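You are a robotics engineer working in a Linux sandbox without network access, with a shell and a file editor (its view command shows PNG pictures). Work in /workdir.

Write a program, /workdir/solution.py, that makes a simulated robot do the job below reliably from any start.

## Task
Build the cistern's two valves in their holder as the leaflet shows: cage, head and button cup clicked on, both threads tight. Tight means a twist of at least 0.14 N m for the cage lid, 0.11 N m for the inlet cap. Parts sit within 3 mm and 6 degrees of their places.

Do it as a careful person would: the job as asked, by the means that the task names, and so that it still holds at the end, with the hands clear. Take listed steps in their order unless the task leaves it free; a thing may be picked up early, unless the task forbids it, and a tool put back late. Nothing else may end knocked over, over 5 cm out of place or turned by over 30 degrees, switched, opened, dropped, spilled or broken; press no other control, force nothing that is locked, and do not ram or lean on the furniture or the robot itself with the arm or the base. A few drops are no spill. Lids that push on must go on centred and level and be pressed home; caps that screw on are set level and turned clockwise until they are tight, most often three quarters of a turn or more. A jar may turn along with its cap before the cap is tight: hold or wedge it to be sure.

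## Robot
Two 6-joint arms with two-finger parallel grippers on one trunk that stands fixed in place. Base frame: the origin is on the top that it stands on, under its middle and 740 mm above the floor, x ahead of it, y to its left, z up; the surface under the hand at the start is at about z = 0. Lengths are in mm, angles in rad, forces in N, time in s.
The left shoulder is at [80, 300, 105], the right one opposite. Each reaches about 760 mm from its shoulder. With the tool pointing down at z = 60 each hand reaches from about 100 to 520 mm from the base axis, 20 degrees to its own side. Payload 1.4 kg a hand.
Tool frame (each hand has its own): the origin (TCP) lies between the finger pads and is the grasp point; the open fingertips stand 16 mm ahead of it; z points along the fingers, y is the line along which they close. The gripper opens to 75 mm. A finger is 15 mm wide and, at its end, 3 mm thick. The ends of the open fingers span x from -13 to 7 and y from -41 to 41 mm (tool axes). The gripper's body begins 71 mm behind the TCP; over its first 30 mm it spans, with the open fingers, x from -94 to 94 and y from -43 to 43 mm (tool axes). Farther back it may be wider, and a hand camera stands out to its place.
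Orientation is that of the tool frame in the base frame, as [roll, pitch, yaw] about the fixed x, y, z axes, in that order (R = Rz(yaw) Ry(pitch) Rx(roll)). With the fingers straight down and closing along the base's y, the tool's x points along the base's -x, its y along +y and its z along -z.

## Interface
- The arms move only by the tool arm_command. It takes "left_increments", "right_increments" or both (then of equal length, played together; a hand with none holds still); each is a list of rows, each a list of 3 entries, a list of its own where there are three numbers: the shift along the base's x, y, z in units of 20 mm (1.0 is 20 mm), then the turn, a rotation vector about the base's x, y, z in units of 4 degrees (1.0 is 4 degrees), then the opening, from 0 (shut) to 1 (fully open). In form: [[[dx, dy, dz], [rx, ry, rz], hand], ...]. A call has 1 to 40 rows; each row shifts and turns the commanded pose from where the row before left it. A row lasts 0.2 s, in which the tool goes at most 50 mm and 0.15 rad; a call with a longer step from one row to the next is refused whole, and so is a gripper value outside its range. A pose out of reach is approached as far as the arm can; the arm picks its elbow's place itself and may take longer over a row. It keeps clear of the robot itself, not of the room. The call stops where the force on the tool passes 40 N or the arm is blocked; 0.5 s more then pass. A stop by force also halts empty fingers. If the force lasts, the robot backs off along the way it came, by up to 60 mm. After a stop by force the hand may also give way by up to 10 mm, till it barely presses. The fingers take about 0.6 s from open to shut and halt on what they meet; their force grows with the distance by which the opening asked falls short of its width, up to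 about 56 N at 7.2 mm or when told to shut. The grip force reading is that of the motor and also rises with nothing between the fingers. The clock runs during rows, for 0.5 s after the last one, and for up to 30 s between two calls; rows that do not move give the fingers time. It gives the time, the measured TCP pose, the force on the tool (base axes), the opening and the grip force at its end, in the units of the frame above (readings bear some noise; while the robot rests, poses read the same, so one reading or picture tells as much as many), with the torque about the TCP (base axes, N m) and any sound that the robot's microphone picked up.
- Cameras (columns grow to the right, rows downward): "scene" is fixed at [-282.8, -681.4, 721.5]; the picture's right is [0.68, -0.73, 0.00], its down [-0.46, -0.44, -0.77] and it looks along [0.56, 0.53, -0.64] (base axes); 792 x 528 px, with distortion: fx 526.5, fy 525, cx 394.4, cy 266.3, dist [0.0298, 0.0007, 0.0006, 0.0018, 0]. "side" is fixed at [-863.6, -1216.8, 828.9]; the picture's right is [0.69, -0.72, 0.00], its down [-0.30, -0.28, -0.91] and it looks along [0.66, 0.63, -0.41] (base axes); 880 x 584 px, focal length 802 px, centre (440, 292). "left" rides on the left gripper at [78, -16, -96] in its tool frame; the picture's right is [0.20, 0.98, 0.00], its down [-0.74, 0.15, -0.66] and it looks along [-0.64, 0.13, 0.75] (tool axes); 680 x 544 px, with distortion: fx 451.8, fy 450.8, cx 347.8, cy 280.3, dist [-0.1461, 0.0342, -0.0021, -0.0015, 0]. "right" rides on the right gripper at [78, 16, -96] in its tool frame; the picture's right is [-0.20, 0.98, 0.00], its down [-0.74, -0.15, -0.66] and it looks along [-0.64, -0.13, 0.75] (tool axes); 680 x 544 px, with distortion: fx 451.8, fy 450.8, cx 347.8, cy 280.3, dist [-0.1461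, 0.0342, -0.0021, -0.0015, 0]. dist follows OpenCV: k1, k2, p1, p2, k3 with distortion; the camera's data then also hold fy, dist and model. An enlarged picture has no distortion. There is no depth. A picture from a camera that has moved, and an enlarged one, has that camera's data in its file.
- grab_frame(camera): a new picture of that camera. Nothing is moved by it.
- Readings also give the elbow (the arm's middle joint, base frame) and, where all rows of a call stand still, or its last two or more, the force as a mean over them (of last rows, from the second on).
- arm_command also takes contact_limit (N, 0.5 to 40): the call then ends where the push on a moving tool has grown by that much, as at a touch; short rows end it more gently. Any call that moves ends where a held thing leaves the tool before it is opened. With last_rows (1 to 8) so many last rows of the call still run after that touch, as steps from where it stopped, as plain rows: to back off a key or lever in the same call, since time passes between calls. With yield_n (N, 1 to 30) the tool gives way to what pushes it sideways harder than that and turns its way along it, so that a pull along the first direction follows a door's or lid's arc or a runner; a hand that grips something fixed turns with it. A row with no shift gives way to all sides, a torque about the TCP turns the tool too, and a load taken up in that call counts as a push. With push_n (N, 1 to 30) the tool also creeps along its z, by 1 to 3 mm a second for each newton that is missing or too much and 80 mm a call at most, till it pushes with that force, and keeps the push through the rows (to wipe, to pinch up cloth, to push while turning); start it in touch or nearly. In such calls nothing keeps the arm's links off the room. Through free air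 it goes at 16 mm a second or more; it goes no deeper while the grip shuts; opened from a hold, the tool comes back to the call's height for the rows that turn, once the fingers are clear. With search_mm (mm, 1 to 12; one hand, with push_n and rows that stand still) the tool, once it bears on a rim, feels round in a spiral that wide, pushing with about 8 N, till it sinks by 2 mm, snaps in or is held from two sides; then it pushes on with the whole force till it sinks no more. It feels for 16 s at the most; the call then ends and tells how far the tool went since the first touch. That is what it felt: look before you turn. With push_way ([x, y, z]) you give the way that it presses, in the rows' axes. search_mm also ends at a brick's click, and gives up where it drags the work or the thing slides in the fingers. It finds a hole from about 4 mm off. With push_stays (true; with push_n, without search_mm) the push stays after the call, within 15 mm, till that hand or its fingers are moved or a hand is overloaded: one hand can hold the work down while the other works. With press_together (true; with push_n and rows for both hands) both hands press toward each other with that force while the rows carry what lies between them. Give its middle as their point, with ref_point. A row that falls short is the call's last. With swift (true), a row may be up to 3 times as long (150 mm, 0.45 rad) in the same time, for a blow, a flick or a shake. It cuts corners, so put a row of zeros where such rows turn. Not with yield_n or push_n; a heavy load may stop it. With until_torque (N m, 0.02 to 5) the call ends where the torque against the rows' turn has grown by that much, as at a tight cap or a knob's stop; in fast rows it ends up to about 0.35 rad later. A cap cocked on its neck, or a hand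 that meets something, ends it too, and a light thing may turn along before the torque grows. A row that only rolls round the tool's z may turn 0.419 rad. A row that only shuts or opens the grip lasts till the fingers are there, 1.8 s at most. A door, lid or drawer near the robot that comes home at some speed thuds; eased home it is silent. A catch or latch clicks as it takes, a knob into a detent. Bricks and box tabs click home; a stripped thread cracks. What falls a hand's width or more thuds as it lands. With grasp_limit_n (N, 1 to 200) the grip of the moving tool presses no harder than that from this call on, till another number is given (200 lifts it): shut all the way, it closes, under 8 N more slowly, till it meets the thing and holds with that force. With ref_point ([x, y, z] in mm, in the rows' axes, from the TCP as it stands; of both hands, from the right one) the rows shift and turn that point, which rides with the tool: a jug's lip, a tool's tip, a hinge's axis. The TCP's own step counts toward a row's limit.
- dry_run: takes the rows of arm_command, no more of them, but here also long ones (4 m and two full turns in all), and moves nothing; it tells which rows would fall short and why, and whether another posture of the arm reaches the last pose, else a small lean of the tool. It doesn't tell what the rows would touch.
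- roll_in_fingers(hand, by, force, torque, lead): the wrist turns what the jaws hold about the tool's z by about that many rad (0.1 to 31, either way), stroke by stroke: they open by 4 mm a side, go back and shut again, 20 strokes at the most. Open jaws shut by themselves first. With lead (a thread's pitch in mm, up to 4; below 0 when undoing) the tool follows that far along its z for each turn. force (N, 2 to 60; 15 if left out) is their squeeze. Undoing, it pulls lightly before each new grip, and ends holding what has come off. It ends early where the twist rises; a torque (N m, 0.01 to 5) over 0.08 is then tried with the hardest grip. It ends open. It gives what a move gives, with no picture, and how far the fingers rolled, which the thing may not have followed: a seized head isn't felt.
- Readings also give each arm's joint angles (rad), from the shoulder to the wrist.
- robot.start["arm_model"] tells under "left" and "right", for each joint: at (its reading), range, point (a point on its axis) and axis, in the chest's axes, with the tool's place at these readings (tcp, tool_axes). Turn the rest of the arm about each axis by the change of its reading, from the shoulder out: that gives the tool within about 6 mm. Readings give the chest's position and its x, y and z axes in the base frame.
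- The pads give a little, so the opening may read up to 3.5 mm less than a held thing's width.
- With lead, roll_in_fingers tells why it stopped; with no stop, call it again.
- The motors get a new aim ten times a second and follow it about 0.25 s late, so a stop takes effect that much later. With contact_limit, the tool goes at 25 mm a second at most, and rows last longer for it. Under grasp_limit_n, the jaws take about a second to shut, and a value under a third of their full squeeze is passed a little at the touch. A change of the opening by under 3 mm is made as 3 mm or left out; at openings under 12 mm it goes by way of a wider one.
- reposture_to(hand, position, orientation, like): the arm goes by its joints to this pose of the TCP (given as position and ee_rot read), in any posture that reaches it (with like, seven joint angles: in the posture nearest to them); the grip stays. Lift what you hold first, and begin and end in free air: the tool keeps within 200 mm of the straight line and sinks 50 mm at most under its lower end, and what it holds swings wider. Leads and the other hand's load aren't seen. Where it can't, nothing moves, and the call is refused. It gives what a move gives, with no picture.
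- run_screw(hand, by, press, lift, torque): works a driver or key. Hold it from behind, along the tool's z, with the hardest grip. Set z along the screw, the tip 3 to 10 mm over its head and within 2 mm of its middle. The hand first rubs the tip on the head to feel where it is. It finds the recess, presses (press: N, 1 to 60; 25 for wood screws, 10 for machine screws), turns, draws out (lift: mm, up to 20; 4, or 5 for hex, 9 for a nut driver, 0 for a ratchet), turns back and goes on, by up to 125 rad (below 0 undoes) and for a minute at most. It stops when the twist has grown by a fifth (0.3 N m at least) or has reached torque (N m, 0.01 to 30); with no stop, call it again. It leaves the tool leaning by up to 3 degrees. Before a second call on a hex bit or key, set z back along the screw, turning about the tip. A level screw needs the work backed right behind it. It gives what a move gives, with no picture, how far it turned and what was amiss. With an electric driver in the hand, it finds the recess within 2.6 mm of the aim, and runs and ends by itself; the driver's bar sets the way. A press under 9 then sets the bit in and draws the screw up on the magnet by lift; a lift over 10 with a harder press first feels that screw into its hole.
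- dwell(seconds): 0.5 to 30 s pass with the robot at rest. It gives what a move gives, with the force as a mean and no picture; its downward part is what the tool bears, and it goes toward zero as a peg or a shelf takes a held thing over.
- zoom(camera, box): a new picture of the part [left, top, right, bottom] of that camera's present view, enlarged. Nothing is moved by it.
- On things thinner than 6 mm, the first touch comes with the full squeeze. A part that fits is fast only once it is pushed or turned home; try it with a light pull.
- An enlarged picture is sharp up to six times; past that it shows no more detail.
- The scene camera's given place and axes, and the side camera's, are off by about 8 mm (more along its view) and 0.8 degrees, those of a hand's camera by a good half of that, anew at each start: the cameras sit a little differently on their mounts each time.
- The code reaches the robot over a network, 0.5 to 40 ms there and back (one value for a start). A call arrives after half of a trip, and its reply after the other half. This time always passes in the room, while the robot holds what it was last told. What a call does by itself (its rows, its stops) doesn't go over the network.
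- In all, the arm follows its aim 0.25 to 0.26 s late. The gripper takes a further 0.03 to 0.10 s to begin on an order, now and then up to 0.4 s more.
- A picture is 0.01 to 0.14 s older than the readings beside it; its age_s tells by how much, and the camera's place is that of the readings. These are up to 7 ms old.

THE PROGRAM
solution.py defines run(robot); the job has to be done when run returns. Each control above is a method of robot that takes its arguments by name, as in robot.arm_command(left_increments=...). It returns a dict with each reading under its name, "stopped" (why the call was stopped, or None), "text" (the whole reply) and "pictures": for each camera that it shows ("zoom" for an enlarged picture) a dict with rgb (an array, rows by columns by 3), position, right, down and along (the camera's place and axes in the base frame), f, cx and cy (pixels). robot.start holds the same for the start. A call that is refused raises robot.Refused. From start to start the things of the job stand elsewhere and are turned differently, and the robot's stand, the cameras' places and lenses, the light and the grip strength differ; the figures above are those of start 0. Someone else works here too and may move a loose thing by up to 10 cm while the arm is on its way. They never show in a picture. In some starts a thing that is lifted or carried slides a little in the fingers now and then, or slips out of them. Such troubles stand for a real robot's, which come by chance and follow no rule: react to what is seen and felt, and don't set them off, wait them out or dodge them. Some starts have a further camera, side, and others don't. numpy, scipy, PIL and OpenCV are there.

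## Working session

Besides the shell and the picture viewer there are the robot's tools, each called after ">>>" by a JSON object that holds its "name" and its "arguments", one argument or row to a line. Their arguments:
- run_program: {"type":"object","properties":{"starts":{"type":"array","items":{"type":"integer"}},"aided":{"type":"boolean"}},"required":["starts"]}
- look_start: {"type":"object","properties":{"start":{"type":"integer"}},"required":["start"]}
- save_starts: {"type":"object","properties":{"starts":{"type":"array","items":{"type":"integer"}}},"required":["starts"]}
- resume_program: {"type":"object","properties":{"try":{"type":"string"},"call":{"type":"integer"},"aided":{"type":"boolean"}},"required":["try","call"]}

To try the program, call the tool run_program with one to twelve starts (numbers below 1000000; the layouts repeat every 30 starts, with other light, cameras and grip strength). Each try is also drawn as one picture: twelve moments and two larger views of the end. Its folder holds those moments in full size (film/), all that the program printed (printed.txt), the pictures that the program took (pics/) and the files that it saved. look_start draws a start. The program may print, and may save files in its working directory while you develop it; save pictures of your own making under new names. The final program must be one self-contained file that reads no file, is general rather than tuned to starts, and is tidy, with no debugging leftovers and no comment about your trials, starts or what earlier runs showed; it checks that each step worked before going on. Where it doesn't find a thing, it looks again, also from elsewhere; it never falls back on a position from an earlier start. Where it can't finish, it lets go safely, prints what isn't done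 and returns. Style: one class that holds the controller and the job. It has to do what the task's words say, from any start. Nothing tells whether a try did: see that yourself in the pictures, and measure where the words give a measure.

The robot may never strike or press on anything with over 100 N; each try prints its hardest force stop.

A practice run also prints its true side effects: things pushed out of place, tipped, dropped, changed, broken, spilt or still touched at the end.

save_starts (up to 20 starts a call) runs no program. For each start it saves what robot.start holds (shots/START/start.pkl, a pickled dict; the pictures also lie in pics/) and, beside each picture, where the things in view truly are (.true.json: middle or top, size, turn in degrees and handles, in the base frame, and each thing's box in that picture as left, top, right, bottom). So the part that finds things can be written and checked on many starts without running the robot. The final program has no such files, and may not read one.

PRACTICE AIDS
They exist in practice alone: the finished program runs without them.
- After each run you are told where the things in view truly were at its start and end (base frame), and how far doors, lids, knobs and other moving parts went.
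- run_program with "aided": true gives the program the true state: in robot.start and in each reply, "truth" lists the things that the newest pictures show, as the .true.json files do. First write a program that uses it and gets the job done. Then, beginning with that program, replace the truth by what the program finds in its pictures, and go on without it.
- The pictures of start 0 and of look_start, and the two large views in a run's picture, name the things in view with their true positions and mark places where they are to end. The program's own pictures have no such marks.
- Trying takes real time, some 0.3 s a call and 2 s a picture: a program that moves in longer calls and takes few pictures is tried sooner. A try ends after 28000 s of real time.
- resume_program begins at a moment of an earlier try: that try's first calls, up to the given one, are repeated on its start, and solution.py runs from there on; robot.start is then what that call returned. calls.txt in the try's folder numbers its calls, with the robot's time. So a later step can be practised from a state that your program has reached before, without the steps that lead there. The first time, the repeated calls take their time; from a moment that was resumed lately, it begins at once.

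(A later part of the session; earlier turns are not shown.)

```bash
cd /workdir; head -c 29000 src/5_see.py
```

```text
    # ------------------------------------------------------------ seeing

    def take_view(self, hand, around=None):
        """A new picture of that hand's camera, placed by the arm's present calibration. With 'around', it is the
        enlarged surroundings of that point as a watching hand sees them."""
        if around is None:
            picture = self.call('grab_frame', camera=hand)['pictures'][hand]
        else:
            picture = self.call('zoom', camera=hand, box=self.zoom_box(hand, around))['pictures']['zoom']
        view = make_view(picture, np.median(self.tables[hand][:25], 0))
        self.tables[hand].append(view.table)
        view.shot = self.watching[hand] or SimpleNamespace(hand=hand, q=joints(hand, view.pose @ self.stated_mount[hand]),
                                                           play=self.play[hand], index=None)
        mask = finger_mask(view, self.mount[hand], self.width(hand))
        (x0, y0), (x1, y1) = project(view, apply(self.mount[hand], [(6, -30, -56), (6, 30, -56)]))
        rows, columns = np.ogrid[:mask.shape[0], :mask.shape[1]]
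        mask[rows > y0 + (columns - x0) * (y1 - y0) / (x1 - x0)] = 1
        view.fingers = cv2.dilate(mask, np.ones((int(view.f / 50),) * 2, np.uint8)) > 0
        other = other_hand(hand)
        middles, table, frames = self.spheres(other, self.posture(other), self.width(other))
        view.arm = np.c_[apply(self.tool(other) @ inverse(frames[-1]), middles), table[:, 3]]
        self.place_view(view)
        return view

    def zoom_box(self, hand, point):
        lens = self.robot.start['pictures'][hand]
        x, y, z = apply(self.mount[hand] @ inverse(self.tool(hand)), point)
        squared = (x * x + y * y) / (z * z)
        scale = lens['f'] / z * (1 + lens['dist'][0] * squared + lens['dist'][1] * squared ** 2)
        size = np.array(lens['rgb'].shape[1::-1])
        half = size / 2 * np.clip(.28 * lens['f'] / z, 1 / 6, .9)
        middle = np.clip(np.array([x, y]) * scale + (lens['cx'], lens['cy']), half, size - half)
        return [int(edge) for edge in np.r_[middle - half, middle + half]]

    def place_view(self, view):
        shot = view.shot
        view.tool = changed(true_pose(shot.hand, shot.q, self.errors[shot.hand]), shot.play)
        view.pose = view.tool @ inverse(self.mount[shot.hand])

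    def add_thing(self, name, pose, sigma):
        """Notes a thing at a new place; sigma tells how far it may be from there (about its middle)."""
        thing = SimpleNamespace(name=name, pose=pose, prior=pose, sigma=np.array(sigma, float), index=len(self.things),
                                hits=0, misses=0, quality=0)
        self.things.append(thing)
        return thing

    def note(self, view, thing, relative, offset, spread):
        """Keeps a measurement of a thing's pose in the camera's frame; offset and spread are about its middle."""
        if view.shot.index is None:
            view.shot.index = len(self.shots)
            self.shots.append(view.shot)
        self.sightings.append((view.shot.index, thing.index, relative @ shift(shape(thing.name).middle), offset,
                               np.linalg.inv(np.linalg.cholesky(spread))))

    def add_sighting(self, view, thing, fit):
        model = shape(thing.name)
        carry = adjoint(shift(model.middle))
        spread = np.linalg.inv(carry.T @ fit.information @ carry * .5 + np.diag([1e-2] * 3 + [1e-6] * 3))
        floor = np.diag([(.15 / max(model.radius, model.height / 2)) ** 2] * 3 + [.15 ** 2] * 3)
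        sight = inverse(fit.relative)[:3, 3] - model.middle
        size = .15 if thing.name in self.known else 1 if thing.name in SOFT else .3
        floor[3:, 3:] += np.outer(sight, sight) * (size / model.radius) ** 2
        self.note(view, thing, fit.relative, spread @ carry.T @ fit.pull * .5, spread + floor)
        thing.hits, thing.misses, thing.quality = thing.hits + 1, 0, max(thing.quality, quality(fit))

    def adjust(self, view):
        """Brings the arms' errors and the things' poses into best agreement with all sightings so far."""
        shot, thing, seen, offset, whiten = (np.array(column) for column in zip(*self.sightings))
        side = np.array([HANDS.index(s.hand) for s in self.shots])
        q, count, size = np.array([s.q for s in self.shots]), len(shot), len(ARM_ERRORS)
        middles = shift([shape(t.name).middle for t in self.things])
        period = np.array([shape(t.name).period for t in self.things])[thing]
        priors = np.array([t.prior for t in self.things])
        axes = adjoint(heading(priors))
        mounts = inverse(np.array([self.mount[hand] for hand in HANDS]))[side[shot]]
        sigma = np.r_[ARM_ERRORS, ARM_ERRORS, np.ravel([t.sigma for t in self.things]), np.tile(PLAY, len(q))]

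        def spread_over(values, columns, total):
            return sparse.bsr_matrix((values, columns, np.arange(count + 1)), shape=(6 * count, total * values.shape[2]))

        for _ in range(4):
            tools = np.zeros((size + 1, len(q), 4, 4))
            for i, hand in enumerate(HANDS):
                varied = self.errors[hand] + np.r_[np.zeros((1, size)), np.diag(ARM_ERRORS) * .01]
                tools[:, side == i] = true_pose(hand, q[side == i], varied[:, None])
            by_error = np.moveaxis(change(tools[:1], tools[1:]), 0, -1) / (ARM_ERRORS * .01)
            play = np.array([s.play for s in self.shots])
            poses = np.array([t.pose for t in self.things]) @ middles
            tool = changed(tools[0], play)[shot]
            back = inverse(tool @ mounts @ seen)
            d = back @ poses[thing]
            spin = np.where(period, wrap(np.arctan2(d[:, 1, 0], d[:, 0, 0]), period + 1e-9), offset[:, 2])
            residual = (whiten @ (np.c_[-d[:, 1, 2], d[:, 0, 2], spin, d[:, :3, 3]] - offset)[..., None])[..., 0]
            weight = 1 / np.sqrt(1 + (residual ** 2).sum(1) / 20)
            by_thing, by_tool = (whiten * weight[:, None, None] @ adjoint(back @ shift(p[:, :3, 3]))
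                                 for p in (poses[thing], tool))
            jacobian = sparse.hstack([spread_over(-by_tool @ by_error[shot], side[shot], 2),
                                      spread_over(by_thing @ axes[thing], thing, len(self.things)),
                                      spread_over(-by_tool, shot, len(q))]).tocsr() @ sparse.diags(sigma)
            moved = change(priors @ middles, poses)[:, None] @ axes
            state = np.r_[self.errors['left'], self.errors['right'], moved.ravel(), play.ravel()] / sigma
            step = sigma * spsolve((jacobian.T @ jacobian + sparse.identity(len(sigma))).tocsc(),
                                   -jacobian.T @ (residual * weight[:, None]).ravel() - state)
            for i, hand in enumerate(HANDS):
                self.errors[hand] = self.errors[hand] + step[i * size:(i + 1) * size]
            step = step[2 * size:].reshape(-1, 6)
            for t, pose in zip(self.things, changed(poses, (axes @ step[:len(poses), :, None])[..., 0]) @ inverse(middles)):
                t.pose = pose if shape(t.name).period else unspun(pose, t.prior)
            for s, e in zip(self.shots, step[len(poses):]):
                s.play = s.play + e
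            if norm(step[:, 3:]).max() < .6:
                break
        self.play[view.shot.hand] = view.shot.play
        self.place_view(view)

    def obstacles(self):
        """The things that can hide others."""
        things = list(self.known.values())
        if self.held:
            things.append(SimpleNamespace(name=self.held.name, pose=self.held_pose()))
        if self.leaflet:
            things.append(SimpleNamespace(name='leaflet', pose=self.known['holder'].pose @ self.leaflet.place
                                          @ turn('y', LEAFLET_LEAN)))
        return things

    def doubt(self, view):
        """How far off, in mm, a known thing may appear in that picture."""
        if view.shot.index is not None:
            return 4
        return 5 + 30 / (1 + sum(s.hand == view.shot.hand for s in self.shots)) ** 1.5

    def fit_near(self, view, name, pose, doubt, loose=False):
        tilt = .2 if loose else .015 + doubt / 800
        sigma = (tilt, tilt, .2 if loose or shape(name).period else tilt, doubt, doubt, 8 if loose else doubt / 2)
        return fit_shape(view, name, pose, shift(apply(pose, shape(name).middle)), sigma, self.obstacles())

    def fit_afresh(self, view, name, pose, doubt, loose):
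        """Fits a thing whose pose is only roughly known."""
        fit = self.fit_near(view, name, pose, doubt, loose)
        if fit and loose and quality(fit) > .25:
            fit = best_fit(lambda start: self.fit_near(view, name, start, doubt, loose), view, fit.pose, (), (-12, -6, 6, 12))
        if fit and name in PEGS and quality(fit) > .4:
            fit = best_spin(lambda start: self.fit_near(view, name, start, 5, loose), fit)
        return fit

    def track(self, view, thing):
        """Fits a known thing where it is expected."""
        name, pose, model, doubt = thing.name, thing.pose, shape(thing.name), self.doubt(view)
        if not thing.hits and name not in self.built:
            doubt = 16
        points = apply(inverse(view.pose) @ pose, model.edges[::9, :3])
        within = (abs(project(view, points) - view.centre) < view.centre).all(1)
        if not (within & (points[:, 2] > 60) & (points[:, 2] < 1.3 * view.f)).any():
            return None
        if doubt > 6:
            steps = np.mgrid[-doubt:doubt + .1:2, -doubt:doubt + .1:2].reshape(2, -1).T
            poses = shift(steps @ view.pose[:3, :2].T) @ pose
            score = rank_poses(view, name, poses, np.where(view.fingers, np.nan, colour_map(view, model.colour)))
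            pose = poses[(score - .003 * norm(steps)).argmax()]
        fit, loose = self.fit_near(view, name, pose, doubt), abs(pose[2, 2]) < .99
        if fit and name not in self.built and (not thing.hits or loose and quality(fit) < SURE):
            fit = max(fit, self.fit_afresh(view, name, pose, max(doubt, 8), loose) or fit, key=quality)
        return fit

    def follow(self, view):
        """Measures the known things anew; gives the fits, good or bad, by name."""
        fits, waiting = {}, list(self.known.values())
        for needed in (FOUND, TRACKED)[self.doubt(view) < 6:]:
            count = len(self.sightings)
            for thing in waiting:
                fits[thing.name] = fit = self.track(view, thing)
                if fit and quality(fit) >= needed:
                    self.add_sighting(view, thing, fit)
            waiting = [thing for thing in waiting if fits[thing.name] and quality(fits[thing.name]) < needed]
            if len(self.sightings) > count:
                self.adjust(view)
        return {name: fit for name, fit in fits.items() if fit}

    def forget(self, name):
        """A thing is no longer where it was; the place is still kept off until it is found again."""
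        self.last_seen[name] = self.known.pop(name)
        self.suspect(self.last_seen[name].pose[:3, 3], 150, 4)

    def missing(self):
        return [name for name in ('holder', *BLOCKS, *PARTS)
                if name not in self.known and not (self.held and self.held.name == name)]

    def observe(self, hand):
        """Takes a picture, measures the known things in it anew and searches it for the missing ones."""
        view = self.take_view(hand)
        view.fits = self.follow(view)
        for name, fit in view.fits.items():
            if fit.share > .7 and quality(fit) < .35 and name not in ('holder', *self.built) and view.shot.index is not None:
                self.known[name].misses += 1 + (fit.filled < .15)
                if self.known[name].misses > 1:
                    self.forget(name)
        if not self.held:
            for group in (['holder'], BLOCKS, PARTS):
                self.search(view, [name for name in self.missing() if name in group])
        return view

    def proposals(self, view, name, match, state, level):
        """The poses, resting on a level face, that best explain the matching pixels."""
        model, rest = shape(name), shift(0, 0, level) @ rests(name)[state]
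        tilted = abs(rest[2, 2]) < .99
        big = model.colour == 'wood' or tilted and model.height > 60
        pixels = np.mgrid[0:match.shape[1]:8 if big else 4, 0:match.shape[0]:8 if big else 4].reshape(2, -1).T
        size = int(min(model.radius, 12 if big else 30) * 2.5)
        pixels = pixels[cv2.blur(np.nan_to_num(match), (size, size))[pixels[:, 1], pixels[:, 0]] > (.4 if big else .1)]
        rays = np.c_[(pixels - view.centre) / view.f, np.ones(len(pixels))] @ view.pose[:3, :3].T
        depth = (apply(rest, model.middle)[2] - view.pose[2, 3]) / np.minimum(rays[:, 2], -1e-6)
        spots = (view.pose[:3, 3] + rays * depth[:, None])[(depth > 80) & (depth < 600)] * (1, 1, 0)
        spots = spots[self.on_table(spots)]
        if level:
            spots = spots[(abs(apply(inverse(self.known['holder'].pose), spots)[:, :2]) < (60, 140)).all(1)]
        cells = np.rint(spots / (12 if name == 'holder' else 5 if big else 2))
        spots = spots[np.unique(cells @ (1e4, 1, 0), return_index=True)[1]]
        angles = np.radians(np.arange(-70, 71, 5) if name == 'holder' else np.arange(0, 90, 10) if name in BLOCKS
                            else np.arange(0, 360, 7.5 if big else 20) if tilted else [0])
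        poses = (shift(spots[::len(spots) * len(angles) // 30000 + 1])[:, None] @ (turn('z', angles) @ rest)).reshape(-1, 4, 4)
        score = rank_poses(view, name, poses, match) if len(poses) else np.zeros(1)
        for _ in range(3):
            if score.max() < .3:
                break
            pose = poses[score.argmax()]
            middle = apply(pose, model.middle)
            score[(norm(apply(poses, model.middle) - middle) < model.radius) & (poses[:, :3, 2] @ pose[:3, 2] > 0)] = 0
            if big:
                x, y, angle = np.mgrid[-8:8.1:2, -8:8.1:2, -.08:.081:.02].reshape(3, -1)
                nearby = shift(middle) @ shift(x, y, 0) @ turn('z', angle) @ shift(-middle) @ pose
                pose = nearby[rank_poses(view, name, nearby, match).argmax()]
            yield pose

    def on_table(self, spots):
        """Which spots lie where the job's things can be."""
        ok = (spots[:, 0] > -20) & (spots[:, 0] < 900) & (abs(spots[:, 1]) < 850)
        if 'holder' in self.known:
            spots = apply(inverse(self.known['holder'].pose), spots)
            ok &= (abs(spots[:, 1]) < 620) & (spots[:, 0] > -480) & (spots[:, 0] < 300)
        if self.leaflet:
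            x, y, _ = apply(inverse(self.leaflet.place), spots).T
            ok &= (x < 5) | (abs(y) > LEAFLET_WIDTH / 2)
        return ok

    def search(self, view, names):
        """Looks for things whose place is not known and notes those that match well."""
        unknown = view.fingers.astype(np.uint8)
        for thing in self.known.values():
            points = apply(inverse(view.pose) @ thing.pose, shape(thing.name).edges[::5, :3])
            if points[:, 2].min() > 30 and (thing.name in PARTS or set(names) & set(BLOCKS)):
                cv2.fillConvexPoly(unknown, np.int32(cv2.convexHull(np.float32(project(view, points)))), 1)
        fits = []
        for name in names:
            match = colour_map(view, shape(name).colour) * (1 - unknown)
            if name != 'holder':            # floor, wall and furniture are broader than any part
                small = cv2.resize(np.uint8(match > .5), None, fx=.25, fy=.25, interpolation=cv2.INTER_NEAREST)
                broad = cv2.morphologyEx(small, cv2.MORPH_OPEN, np.ones((45, 45), np.uint8), borderValue=0)
                match *= 1 - cv2.resize(broad, match.shape[::-1], interpolation=cv2.INTER_NEAREST)
            if match.sum() < 150:
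                continue
            match = np.where(unknown, np.float32('nan'), match)
            astray = name in self.astray
            states = [state for state in rests(name)
                      if astray or state == 'upright' or state != 'upside down' and shape(name).height > 100]
            for state, level in product(states, (0, HOLDER_TOP)[:1 + astray]):
                for pose in self.proposals(view, name, match, state, level):
                    fit = self.fit_afresh(view, name, pose, self.doubt(view), abs(pose[2, 2]) < .99)
                    if not fit or quality(fit) < TRACKED:
                        continue
                    fit.state, fit.level, middle = state, level, apply(fit.pose, shape(name).middle)
                    if quality(fit) * min(1, .3 + fit.share) >= FOUND and (fit.free > .25 or level):
                        fits.append(fit)
                    elif not any(hint.name == name and norm(hint.spot - middle) < 50 for hint in self.hints):
                        self.hints.append(SimpleNamespace(name=name, spot=middle, worth=quality(fit)))
        taken = []
        for fit in sorted(fits, key=lambda f: -quality(f) - .001 * shape(f.name).height):
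            hull = cv2.convexHull(np.float32(fit.uv))
            if fit.name in self.known or any(cv2.intersectConvexConvex(hull, other)[0] > .6 * cv2.contourArea(hull)
                                             for other in taken):
                continue
            taken.append(hull)
            self.known[fit.name] = thing = self.add_thing(fit.name, fit.pose, LOOSE)
            self.last_seen.pop(fit.name, None)
            self.hints = [hint for hint in self.hints if hint.name != fit.name]
            x, y, _ = apply(fit.pose, shape(fit.name).middle)
            rest = unspun(shift(x, y, fit.level) @ heading(fit.pose) @ rests(fit.name)[fit.state], fit.pose)
            if norm(change(rest, fit.pose)[:3]) < .16:
                thing.prior, thing.sigma = rest, LYING if abs(rest[2, 2]) < .99 else STANDING
            self.add_sighting(view, thing, fit)
        if taken:
            self.adjust(view)

    def seen_bare(self, points):
        """For points on the table: has a picture of the survey shown the bare table there?"""
        bare = np.zeros(len(points), bool)
        for glimpse in self.glimpses:
            self.place_view(glimpse)
            near = apply(inverse(glimpse.pose), points)
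            bare |= pixels_at(glimpse.bare, project(glimpse, near), False) & (near[:, 2] > 30) & (norm(near) < 650)
        return bare

    def find_leaflet(self):
        """Places the leaflet behind the holder by the outline that its foot leaves on the bare table."""
        cells = np.mgrid[40:340:4, -400:400:4, 0:1].reshape(3, -1).T
        bare = self.seen_bare(apply(self.known['holder'].pose, cells)).reshape(75, 200)
        x, y, angle = np.mgrid[112:225:4, -108:109:6, -.21:.211:.03].reshape(3, -1)
        places, score = shift(x, y, 0) @ turn('z', angle), 0
        for inward, weight in ((-7, 1), (7, -2)):
            half = LEAFLET_WIDTH / 2 - inward
            foot = [(inward, y, 0) for y in np.linspace(-half, half, 22)]
            foot += [(x, side * half, 0) for x in (12, 22, 32, 42) for side in (-1, 1)]
            i, j = np.moveaxis(np.rint((apply(places, foot)[..., :2] - (40, -400)) / 4).astype(int), -1, 0)
            score = score + weight * bare[np.clip(i, 0, 74), j].mean(1)
        likely = places[score > score.max() - .05]
        if score.max() > .5 and np.ptp(likely[:, 0, 3]) < 17 and np.ptp(likely[:, 1, 3]) < 25:
            self.leaflet = SimpleNamespace(place=shift(likely[:, :3, 3].mean(0)) @ turn('z', likely[:, 1, 0].mean()))

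    def grip_frame(self):
        """The frame at the pads that IN_HAND refers to, in the tool's frame."""
        frame, axis = shift(pad_point(self.held.name)), unit(self.held.grip[:3, 2] * (1, 0, 1))
        frame[:3, :3] = np.c_[np.cross((0, 1, 0), axis), (0, 1, 0), axis]
        return frame

    def measure_held(self, watch=None):
        """Measures the held part in the fingers and against the things around it; the other hand's camera helps
        where it watches that point."""
        held, other = self.held, other_hand(self.held.hand)
        view = self.observe(held.hand)
        frame = view.tool @ self.grip_frame()
        narrowed = min(1, (self.width(held.hand) + .5) / held.width) if held.name in SOFT else 1
        squash = view.tool @ np.diag([1, narrowed, 1, 1]) @ inverse(view.tool)

        def fit_from(moves):
            fits = [fit_shape(view, held.name, frame @ twist(move) @ inverse(frame) @ view.tool @ held.grip, frame,
                              IN_HAND, self.obstacles(), squash=squash) for move in moves]
            return max(filter(None, fits), key=quality, default=None)

        fit = fit_from([np.zeros(6)])
        if not fit or quality(fit) < FOUND:
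            a, x, z = np.mgrid[-1.5:1.51:.05, -9:9.1:3, -24:24.1:3].reshape(3, -1)
            moves = np.c_[0 * a, a, 0 * a, x, 0 * a, z]
            score = rank_poses(view, held.name, frame @ twist(moves) @ inverse(frame) @ view.tool @ held.grip,
                               np.where(view.fingers, np.nan, colour_map(view, shape(held.name).colour)))
            slid = fit_from([*moves[np.argsort(.1 * abs(a) - score)[:6]],
                             *((0, a, 0, x, 0, z) for a in (-.15, 0, .15) for x in (-4, 4) for z in (-7, 0, 7))])
            if slid and quality(slid) > max(TRACKED, quality(fit) + .1 if fit else 0):
                fit, held.grip = slid, inverse(view.tool) @ slid.pose
        thing = self.add_thing(held.name, view.tool @ held.grip, (1, 1, 1, 100, 100, 100))
        carry = adjoint(inverse(held.grip @ shift(shape(held.name).middle)) @ self.grip_frame())
        self.note(view, thing, self.mount[held.hand] @ held.grip, np.zeros(6), carry * np.square(IN_HAND) @ carry.T)
        view.fits[held.name] = fit
        if fit and quality(fit) >= TRACKED:
            self.add_sighting(view, thing, fit)
        self.adjust(view)
        held.grip = inverse(view.tool) @ thing.pose
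        if watch is not None and self.watching[other]:
            side = self.watch(other, watch)

            def fit_aside(start):
                return fit_shape(side, held.name, start, shift(start[:3, 3]), (.04, .04, .15, 3, 3, 3), self.obstacles(), 4,
                                 squash)

            side.fits[held.name] = fit = best_fit(fit_aside, side, thing.pose, (3.5,))
            peg = rectangle(*[PEGS.get(held.name, 0)] * 2, 2, trim=-1)
            if fit and held.name in PEGS and hidden(side, apply(fit.pose, np.vstack(peg)[:, :3]), self.obstacles()).mean() < .65:
                side.fits[held.name] = fit = best_spin(fit_aside, fit)
                spun = unspun(thing.pose, fit.pose)
                if norm(change(spun, thing.pose)[:3]) > .12 and quality(fit) >= TRACKED:
                    thing = self.add_thing(held.name, spun, (1, 1, 1, 100, 100, 100))
                    self.note(view, thing, inverse(view.pose) @ spun, np.zeros(6), carry * np.square(IN_HAND) @ carry.T)
            if fit and quality(fit) >= TRACKED:
                self.add_sighting(side, thing, fit)
                self.adjust(side)
            self.play[held.hand] = view.shot.play
            self.place_view(view)
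            held.grip = inverse(view.tool) @ thing.pose
        return thing

    # ------------------------------------------------------------ looking around

    def viewpoints_among(self, hand, q):
        """Those postures in which the camera looks down on the table, its poses there and the hand's lowest point."""
        inward = -np.sign(ARM_BASE[hand][1]) * q[:, 0]
        q = q[(joint_margin(q) > .13) & (inward > -1.9) & (inward < 1.3) & (abs(q[:, 1]) < 1.25) & (q[:, 2] > .65)]
        tools = true_pose(hand, q, self.errors[hand])
        cameras = tools @ inverse(self.mount[hand])
        low = apply(tools, [(0, 0, 15), (95, 0, -96), (-100, -50, -70), (-100, 50, -70)])[..., 2].min(1)
        keep = (low > 70) & (cameras[:, 2, 3] < 500) & (cameras[:, 2, 2] < -.25) & (cameras[:, 0, 3] > 30)
        return SimpleNamespace(q=q[keep], cameras=cameras[keep], low=low[keep])

    def viewpoints_for(self, hand, spot):
        """Viewpoints that have the spot well above the fingertips in the picture, and a few others."""
        azimuth, dip, far, roll, x, y = self.rng.uniform((0, .1, 230, 0, -.3, .22), (7, 1.4, 560, 7, .3, .38), (30000, 6)).T
        cameras = (shift(spot) @ turn('z', azimuth) @ turn('y', np.pi / 2 + dip) @ shift(0, 0, -far) @ turn('z', roll)
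                   @ turn('y', x) @ turn('x', -y))
        q = true_joints(hand, cameras @ self.mount[hand], self.errors[hand])
        return self.viewpoints_among(hand, np.r_[q, self.viewpoints[hand].q[:500]])

    def take_post(self, hand, q, cost, keep_off=(), on_the_way=(), suits=lambda q: True):
        """Goes to the posture of the lowest cost that suits and has room and a free path."""
        room, tried = self.room(hand, keep_off), 0
        order = np.argsort(cost)[:np.isfinite(cost).sum()]
        for first in range(0, len(order), 200):
            some = q[order[first:first + 200]]
            for goal in islice(filter(suits, some[self.gap(hand, some, np.full(len(some), 4), room) > 22]), 2):
                try:
                    return self.travel(hand, goal, 4, on_the_way)
                except Setback:
                    tried += 1
                    if tried > 4:
                        raise
        raise Setback('there is no free place to look from')

    def suspect(self, spot, radius, weight):
        """Makes the table around a spot more worth a look, and all the rest of it a little."""
        self.unseen += weight * (.01 + np.exp(-(norm((CELLS - spot)[:, :2]) / radius) ** 2))

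    def worth(self):
        """How much a look at each of the table's cells may bring."""
        weight = self.unseen * self.on_table(CELLS)
        if 'holder' not in self.known:
            return weight * (.2 + (abs(CELLS[:, 0] - 400) < 120) * (abs(CELLS[:, 1]) < 500))
        x, y, _ = apply(inverse(self.known['holder'].pose), CELLS).T
        weight *= .1 + (abs(y) < 470) * (x > -350) * (x < 190)
        taken = pack([s for thing in self.known.values() for s in solids_of(thing.name, thing.pose)] + STAND)
        weight *= sphere_gaps(CELLS, 0, taken, table=False) > 5
        return weight if self.leaflet else weight + .3 * (abs(x - 150) < 60) * (abs(y) < 300)

    def survey(self, needed, views):
        """Looks over the table, with a closer look at what seems to be a missing thing, until the needed ones are
        found. Meanwhile the hands stay higher than any part that is still missing."""
        for _ in range(views):
            missing, pools = self.missing(), self.viewpoints
            if self.leaflet and not set(needed) & set(missing):
                return
            weight = self.worth()
            hint = max((h for h in self.hints if h.name in needed and h.worth), key=lambda h: h.worth, default=None)
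            if hint and self.leaflet and len(missing) < 5:
                hint.worth = 0
                weight += 20 * np.exp(-(norm((CELLS - hint.spot)[:, :2]) / 60) ** 2)
                pools = {hand: self.viewpoints_for(hand, hint.spot) for hand in HANDS}
            height = max(shape(name).height for name in ['holder', *missing]) + 2
            cells = np.argsort(-weight * self.rng.uniform(.3, 1, len(weight)))[:700]
            costs = {hand: -self.gain(hand, pools[hand], height + 22, CELLS[cells], weight[cells]) for hand in HANDS}
            hand = min(HANDS, key=lambda h: np.sort(costs[h])[3] * (1 + self.rng.uniform(0, .2)))
            slab = [solid(shift(500, 0, 0), 370, 1000, 0, height)]
            above = self.gap(hand, self.posture(hand)[None], [self.width(hand)], pack(slab))[0] > 0
            self.take_post(hand, pools[hand].q, costs[hand], slab, slab * int(above))
            view = self.observe(hand)
            self.unseen *= 1 - coverage(view.pose[None], CELLS)[0] * np.where(hidden(view, CELLS, self.obstacles()), .2, .85)
            if not self.leaflet:
                bare = cv2.blur(colour_map(view, 'table') * (abs(view.light) < .7), (5, 5)) > .7
                self.glimpses.append(SimpleNamespace(shot=view.shot, f=view.f, centre=view.centre, bare=bare & ~view.fingers))
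                if 'holder' in self.known:
                    self.find_leaflet()

    def gain(self, hand, pool, height, cells, weight):
        """How much of the weighted cells a sample of the viewpoints above that height shows, for the way there."""
        gain = np.full(len(pool.q), -np.inf)
        some = self.rng.permutation(np.flatnonzero(pool.low > height))[:1500]
        shown = coverage(pool.cameras[some], cells)
        best = np.argsort(-shown @ weight)[:300]
        some, shown = some[best], shown[best]
        i, j = np.nonzero(shown)
        for thing in self.obstacles():
            if thing.name not in PARTS:
                back = inverse(thing.pose)
                shown[i, j] *= ~blocks_rays(thing.n
```

```bash
cd /workdir; tail -c +29001 src/5_see.py; cat dev/harness.py dev/e_job.py dev/e_res.py dev/res.sh dev/sm.sh dev/ed.py
```

```text
ame, apply(back, cells[j]), apply(back, pool.cameras[some[i], :3, 3]), -8)
        gain[some] = shown @ weight / (1 + travel_distance(pool.q[some], self.posture(hand)) / 3000)
        return gain

    def make_way(self, hand, tools, spot, radius=25, square=False):
        """Has the other hand wait clear of this one at those tool poses, where it sees a circle around the spot past
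        this hand at the first of them, and from another side than this hand's camera. A square peg's spin
        shows only when it is seen across a corner."""
        idle, postures = other_hand(hand), true_joints(hand, np.array(tools), self.errors[hand])
        keep_off = [s for q in postures for s in self.arm_solids(hand, q)]
        pool = self.viewpoints_for(idle, spot)
        cameras = np.r_[pool.cameras, [self.tool(idle) @ inverse(self.mount[idle])]]
        x, y, z = apply(inverse(cameras), spot).T
        sight, far = unit(cameras[:, :3, 3] - spot), norm(cameras[:, :3, 3] - spot)
        cost = 20 * (np.maximum(abs(x / z) - .45, 0) + np.maximum(abs(y / z + .3) - .15, 0)) + 100 * (z < 0)
        cost += 8 * (sight[:, 2] - .45) ** 2 + np.maximum(abs(far - 320) - 70, 0) / 80
        cost += 1.5 * (sight @ unit(apply(tools[0] @ inverse(self.mount[hand]), (0, 0, 0)) - spot)) ** 2
        cost += np.maximum(norm(cameras[:, :2, 3] - ARM_BASE[idle][:2]) - 250, 0) / 200
        if square:
            cost += 20 * np.maximum(abs(unit(sight @ self.known['holder'].pose[:3, :2])).max(1) - .9, 0)
        cost[:-1] += np.maximum(240 - pool.low, 0) / 100 + self.rng.uniform(0, self.boldness, len(pool.q))
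        cost[:-1] += travel_distance(pool.q, self.posture(idle)) / 1500
        some = np.r_[np.argsort(cost[:-1])[:1500:2], -1]
        middles, table, _ = self.spheres(hand, postures, np.full(len(postures), self.width(hand)), self.load(hand))
        stacks = [np.c_[apply(self.known[name].pose, part_spheres(name)[:, :3]), part_spheres(name)[:, 3]]
                  for name in self.built if norm(self.known[name].pose[:2, 3] - spot[:2]) > 60]
        shade = behind_spheres(cameras[some, :3, 3], spot + circle(radius, 0)[::int(radius / 2) + 1, :3],
                               np.vstack([np.c_[middles[0], table[:, 3]][table[:, 4] + abs(table[:, 5]) > 1], *stacks]))
        cost += 8
        cost[some] += 8 * (shade.mean(1) - 1)

        def leaves_room(q):
            return sphere_gaps(middles, table[:, 3], pack(self.arm_solids(idle, q)), table=False).min() > 12

        if not (self.watching[idle] and leaves_room(self.posture(idle)) and cost[-1] < np.sort(cost)[10] + 1.3):
            self.take_post(idle, pool.q, cost[:-1], keep_off, suits=leaves_room)
            self.send(idle, [self.aim[idle]] * 2)
            self.watching[idle] = self.observe(idle).shot

    def watch(self, hand, spot=None):
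        """Measures the known things in a new picture; a watching hand can enlarge a spot."""
        view = self.take_view(hand, spot)
        view.fits = self.follow(view)
        return view

import pickle, time, os, sys, traceback
np.set_printoptions(precision=2, suppress=True, linewidth=220)
def fmt(x):
    if isinstance(x,SimpleNamespace) and hasattr(x,'hold'):
        return 'cost %.1f %s h%.0f t%.0f open %.0f rest %s'%(x.cost,x.hand,(x.hold@shift(1,0,10))[2,3],np.degrees(np.arctan2(-x.hold[2,0],-x.hold[2,2])),x.opening,None if x.rest is None else (x.rest[:2,3].round(),x.rest[:3,2].round(1)))
    if isinstance(x,(float,np.floating)): return '%.2f'%x
    if isinstance(x,np.ndarray) and x.shape==(6,): return 'deg%s mm%s'%(np.degrees(x[:3]).round(1),x[3:].round(1))
    if isinstance(x,np.ndarray): return str(x.round(1))
    return str(x)
class Dev(ValveBuilder):
    def __init__(s,robot,state=None):
        s.n=0; s.log=[]; s.f=open('out.txt','w'); os.makedirs('v',exist_ok=True); s.t0=time.process_time(); s.pending=[]
        if state:
            s.fastened=set(); s.twists={}; s.shunned={h:[] for h in HANDS}; s.boldness=0; s.unseen=np.full(len(CELLS),.05); s.hints=[]; s.astray=set()
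            for f in state.split(): s.__dict__.update(pickle.load(open(f,'rb')))
            s.robot=SimpleNamespace(start={**robot.start,'pictures':s.pics0},**{k:getattr(robot,k) for k in('arm_command','grab_frame','zoom','dwell','dry_run','Refused','reposture_to')})
        else: super().__init__(robot); s.pics0={h:robot.start['pictures'][h] for h in HANDS}
    def checkpoint(s,tag):
        s.flush(); pickle.dump({k:v for k,v in s.__dict__.items() if k not in('robot','f','log','t0','pending','reading')}|{'reading':{k:v for k,v in s.reading.items() if k!='pictures'}},open('ck_%s.pkl'%tag.replace(' ','_'),'wb')); s.trace('CHECKPOINT',tag,'t%.0f c%.0f'%(s.reading['t'],time.process_time()-s.t0))
        pickle.dump(s.log,open('log.pkl','wb'))
    def trace(s,*a): print(s.n,*map(fmt,a),file=s.f,flush=True)
    def call(s,control,**k):
        if control=='arm_command': s.flush()
        if len(s.log)>BUDGET: raise KeyError('budget')
        r=super().call(control,**k); s.n+=1
        s.log.append(dict(n=s.n,control=control,args=k,aim={h:s.aim[h].copy() for h in HANDS},lead={h:s.lead[h].copy() for h in HANDS},where=[f.name for f in traceback.extract_stack()[-6:-1]],r={a:b for a,b in r.items() if a not in('pictures','truth')}))
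        extra=[l for l in r['text'].split('\n') if not l.startswith(('stops so far','t:','left_','right_','chest','right joints','left joints'))]
        if control=='arm_command' and extra: s.trace('TEXT',' | '.join(extra)[:300])
        return r
    def take_view(s,hand,around=None):
        s.dump(); v=super().take_view(hand,around); v.n=s.n; v.tag=hand[0]+('z' if around is not None else ''); s.pending.append(v); return v
    def flush(s):
        for v in s.pending:
            im=np.uint8(np.clip(v.image,0,255)); txt=[]
            for n,f in getattr(v,'fits',{}).items():
                if not f: continue
                q=quality(f); col=(255,0,255) if q>=TRACKED else (255,255,0)
                for x,y in f.uv[::2]: cv2.circle(im,(int(x*16),int(y*16)),10,col,-1,cv2.LINE_AA,4)
                cv2.putText(im,'%s %.2f'%(n.split()[-1],q),tuple(np.int32(f.uv.mean(0))),0,.6,col,2); txt.append('%s %.2f'%(n,q))
            cv2.imwrite('v/%04d%s.jpg'%(v.n,v.tag),im[:,:,::-1],[1,85])
        s.pending=[]
    def dump(s):
        os.makedirs('st',exist_ok=True); pickle.dump({k:v for k,v in s.__dict__.items() if k not in('robot','f','log','t0','pending','reading','viewpoints','glimpses','pics0')}|{'reading':{k:v for k,v in s.reading.items() if k!='pictures'}},open('st/%d.pkl'%s.n,'wb'))
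    def measure_held(s,watch=None):
        g=s.held.grip; t=super().measure_held(watch); n=s.held.name
        qs=['%s %.2f'%(v.tag,quality(v.fits[n]) if v.fits.get(n) else -1) for v in s.pending[-2:]]
        d=change(g,s.held.grip); o=change(np.eye(4),inverse(s.place_of(n))@t.pose@turn('z',-np.arctan2(*(inverse(s.place_of(n))@t.pose)[[1,0],0])))
        s.trace(' held',*qs,'dg %.1fd %.1f'%(np.degrees(norm(d[:3])),norm(d[3:])),'off %.1fd %.1f %.1f %.1f'%(np.degrees(norm(o[:2])),*o[3:]) if watch is not None else '')
        return t
    def forget(s,name): s.trace('forget',name); super().forget(name)
    def report(s):
        s.trace('known','; '.join('%s %d %.2f %s'%(n.split()[-1],t.hits,t.quality,apply(t.pose,shape(n).middle).round().astype(int)) for n,t in s.known.items()),'MISSING',s.missing(),'leaflet',s.leaflet and (s.leaflet.place[:2,3],np.degrees(s.leaflet.place[1,0]).round()))
def guarded(b,f):
    try: f()
    except Exception as e: b.trace(repr(e) if isinstance(e,Setback) else traceback.format_exc()[-700:]); print(repr(e)[:100])
    b.flush(); pickle.dump(b.log,open('log.pkl','wb'))
MAXSET=4; BUDGET=1500
def run(robot):
    b=Dev(robot)
    def job():
        b.leave_start(); b.survey(b.missing(),36); b.report(); b.checkpoint('survey')
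        for name in list(STEPS)[:N]:
            b.build_in(name); b.checkpoint(name)
    guarded(b,job)
N=7
def run(robot):
    b=Dev(robot,STATE)
    def job():
        for name in list(STEPS)[:N]:
            if name not in b.built: b.build_in(name); b.checkpoint(name)
    guarded(b,job)
N=17
#!/bin/bash
# res.sh RUN TAG [tail] [N]: build for resuming at that checkpoint (or at st/N.pkl on top of it)
cd /workdir/dev; d=$(ls -d /workdir/runs/$1* | head -1); python build.py ${3:-e_res.py}; echo "STATE='$d/ck_$2.pkl ${4:+$d/st/$4.pkl}'" >> /workdir/solution.py; grep "CHECKPOINT ${2//_/ }" $d/out.txt; basename $d
#!/bin/bash
# sm.sh RUN: short summary of all starts of a run
for d in /workdir/runs/$1*; do echo "== $(basename $d): $(grep CHECKPOINT $d/out.txt | grep -v thread | awk '{printf "%s:%s ", $1, $(NF-2)}')"; grep -E "SETBACK|forget|Error|Setback|TEXT|NOT DONE" $d/out.txt | cut -c1-${2:-150} | head -${3:-12}; grep -o "MISSING.*leaflet" $d/out.txt | grep -v '\[\]'; done
def sub(p,*pairs):
    p='/workdir/src/'+__import__('glob').glob(p+'*.py',root_dir='/workdir/src')[0]; s=open(p).read()
    for a,b in zip(pairs[::2],pairs[1::2]):
        assert s.count(a)==1,(p,a,s.count(a)); s=s.replace(a,b)
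    open(p,'w').write(s)
def method(p,name,text):
    "replaces a whole method/function"
    import re
    p='/workdir/src/'+__import__('glob').glob(p+'*.py',root_dir='/workdir/src')[0]; s=open(p).read()
    m=re.search(r'^( *)def %s\(.*?(?=^\1(?:def |# ---|@|class )|^[^ \n]|\Z)'%name,s,re.S|re.M); assert m,name
    old=m.group(0); tail=old[len(old.rstrip('\n')):]
    open(p,'w').write(s[:m.start()]+(text.strip('\n')+tail if text else '')+s[m.end():])
```

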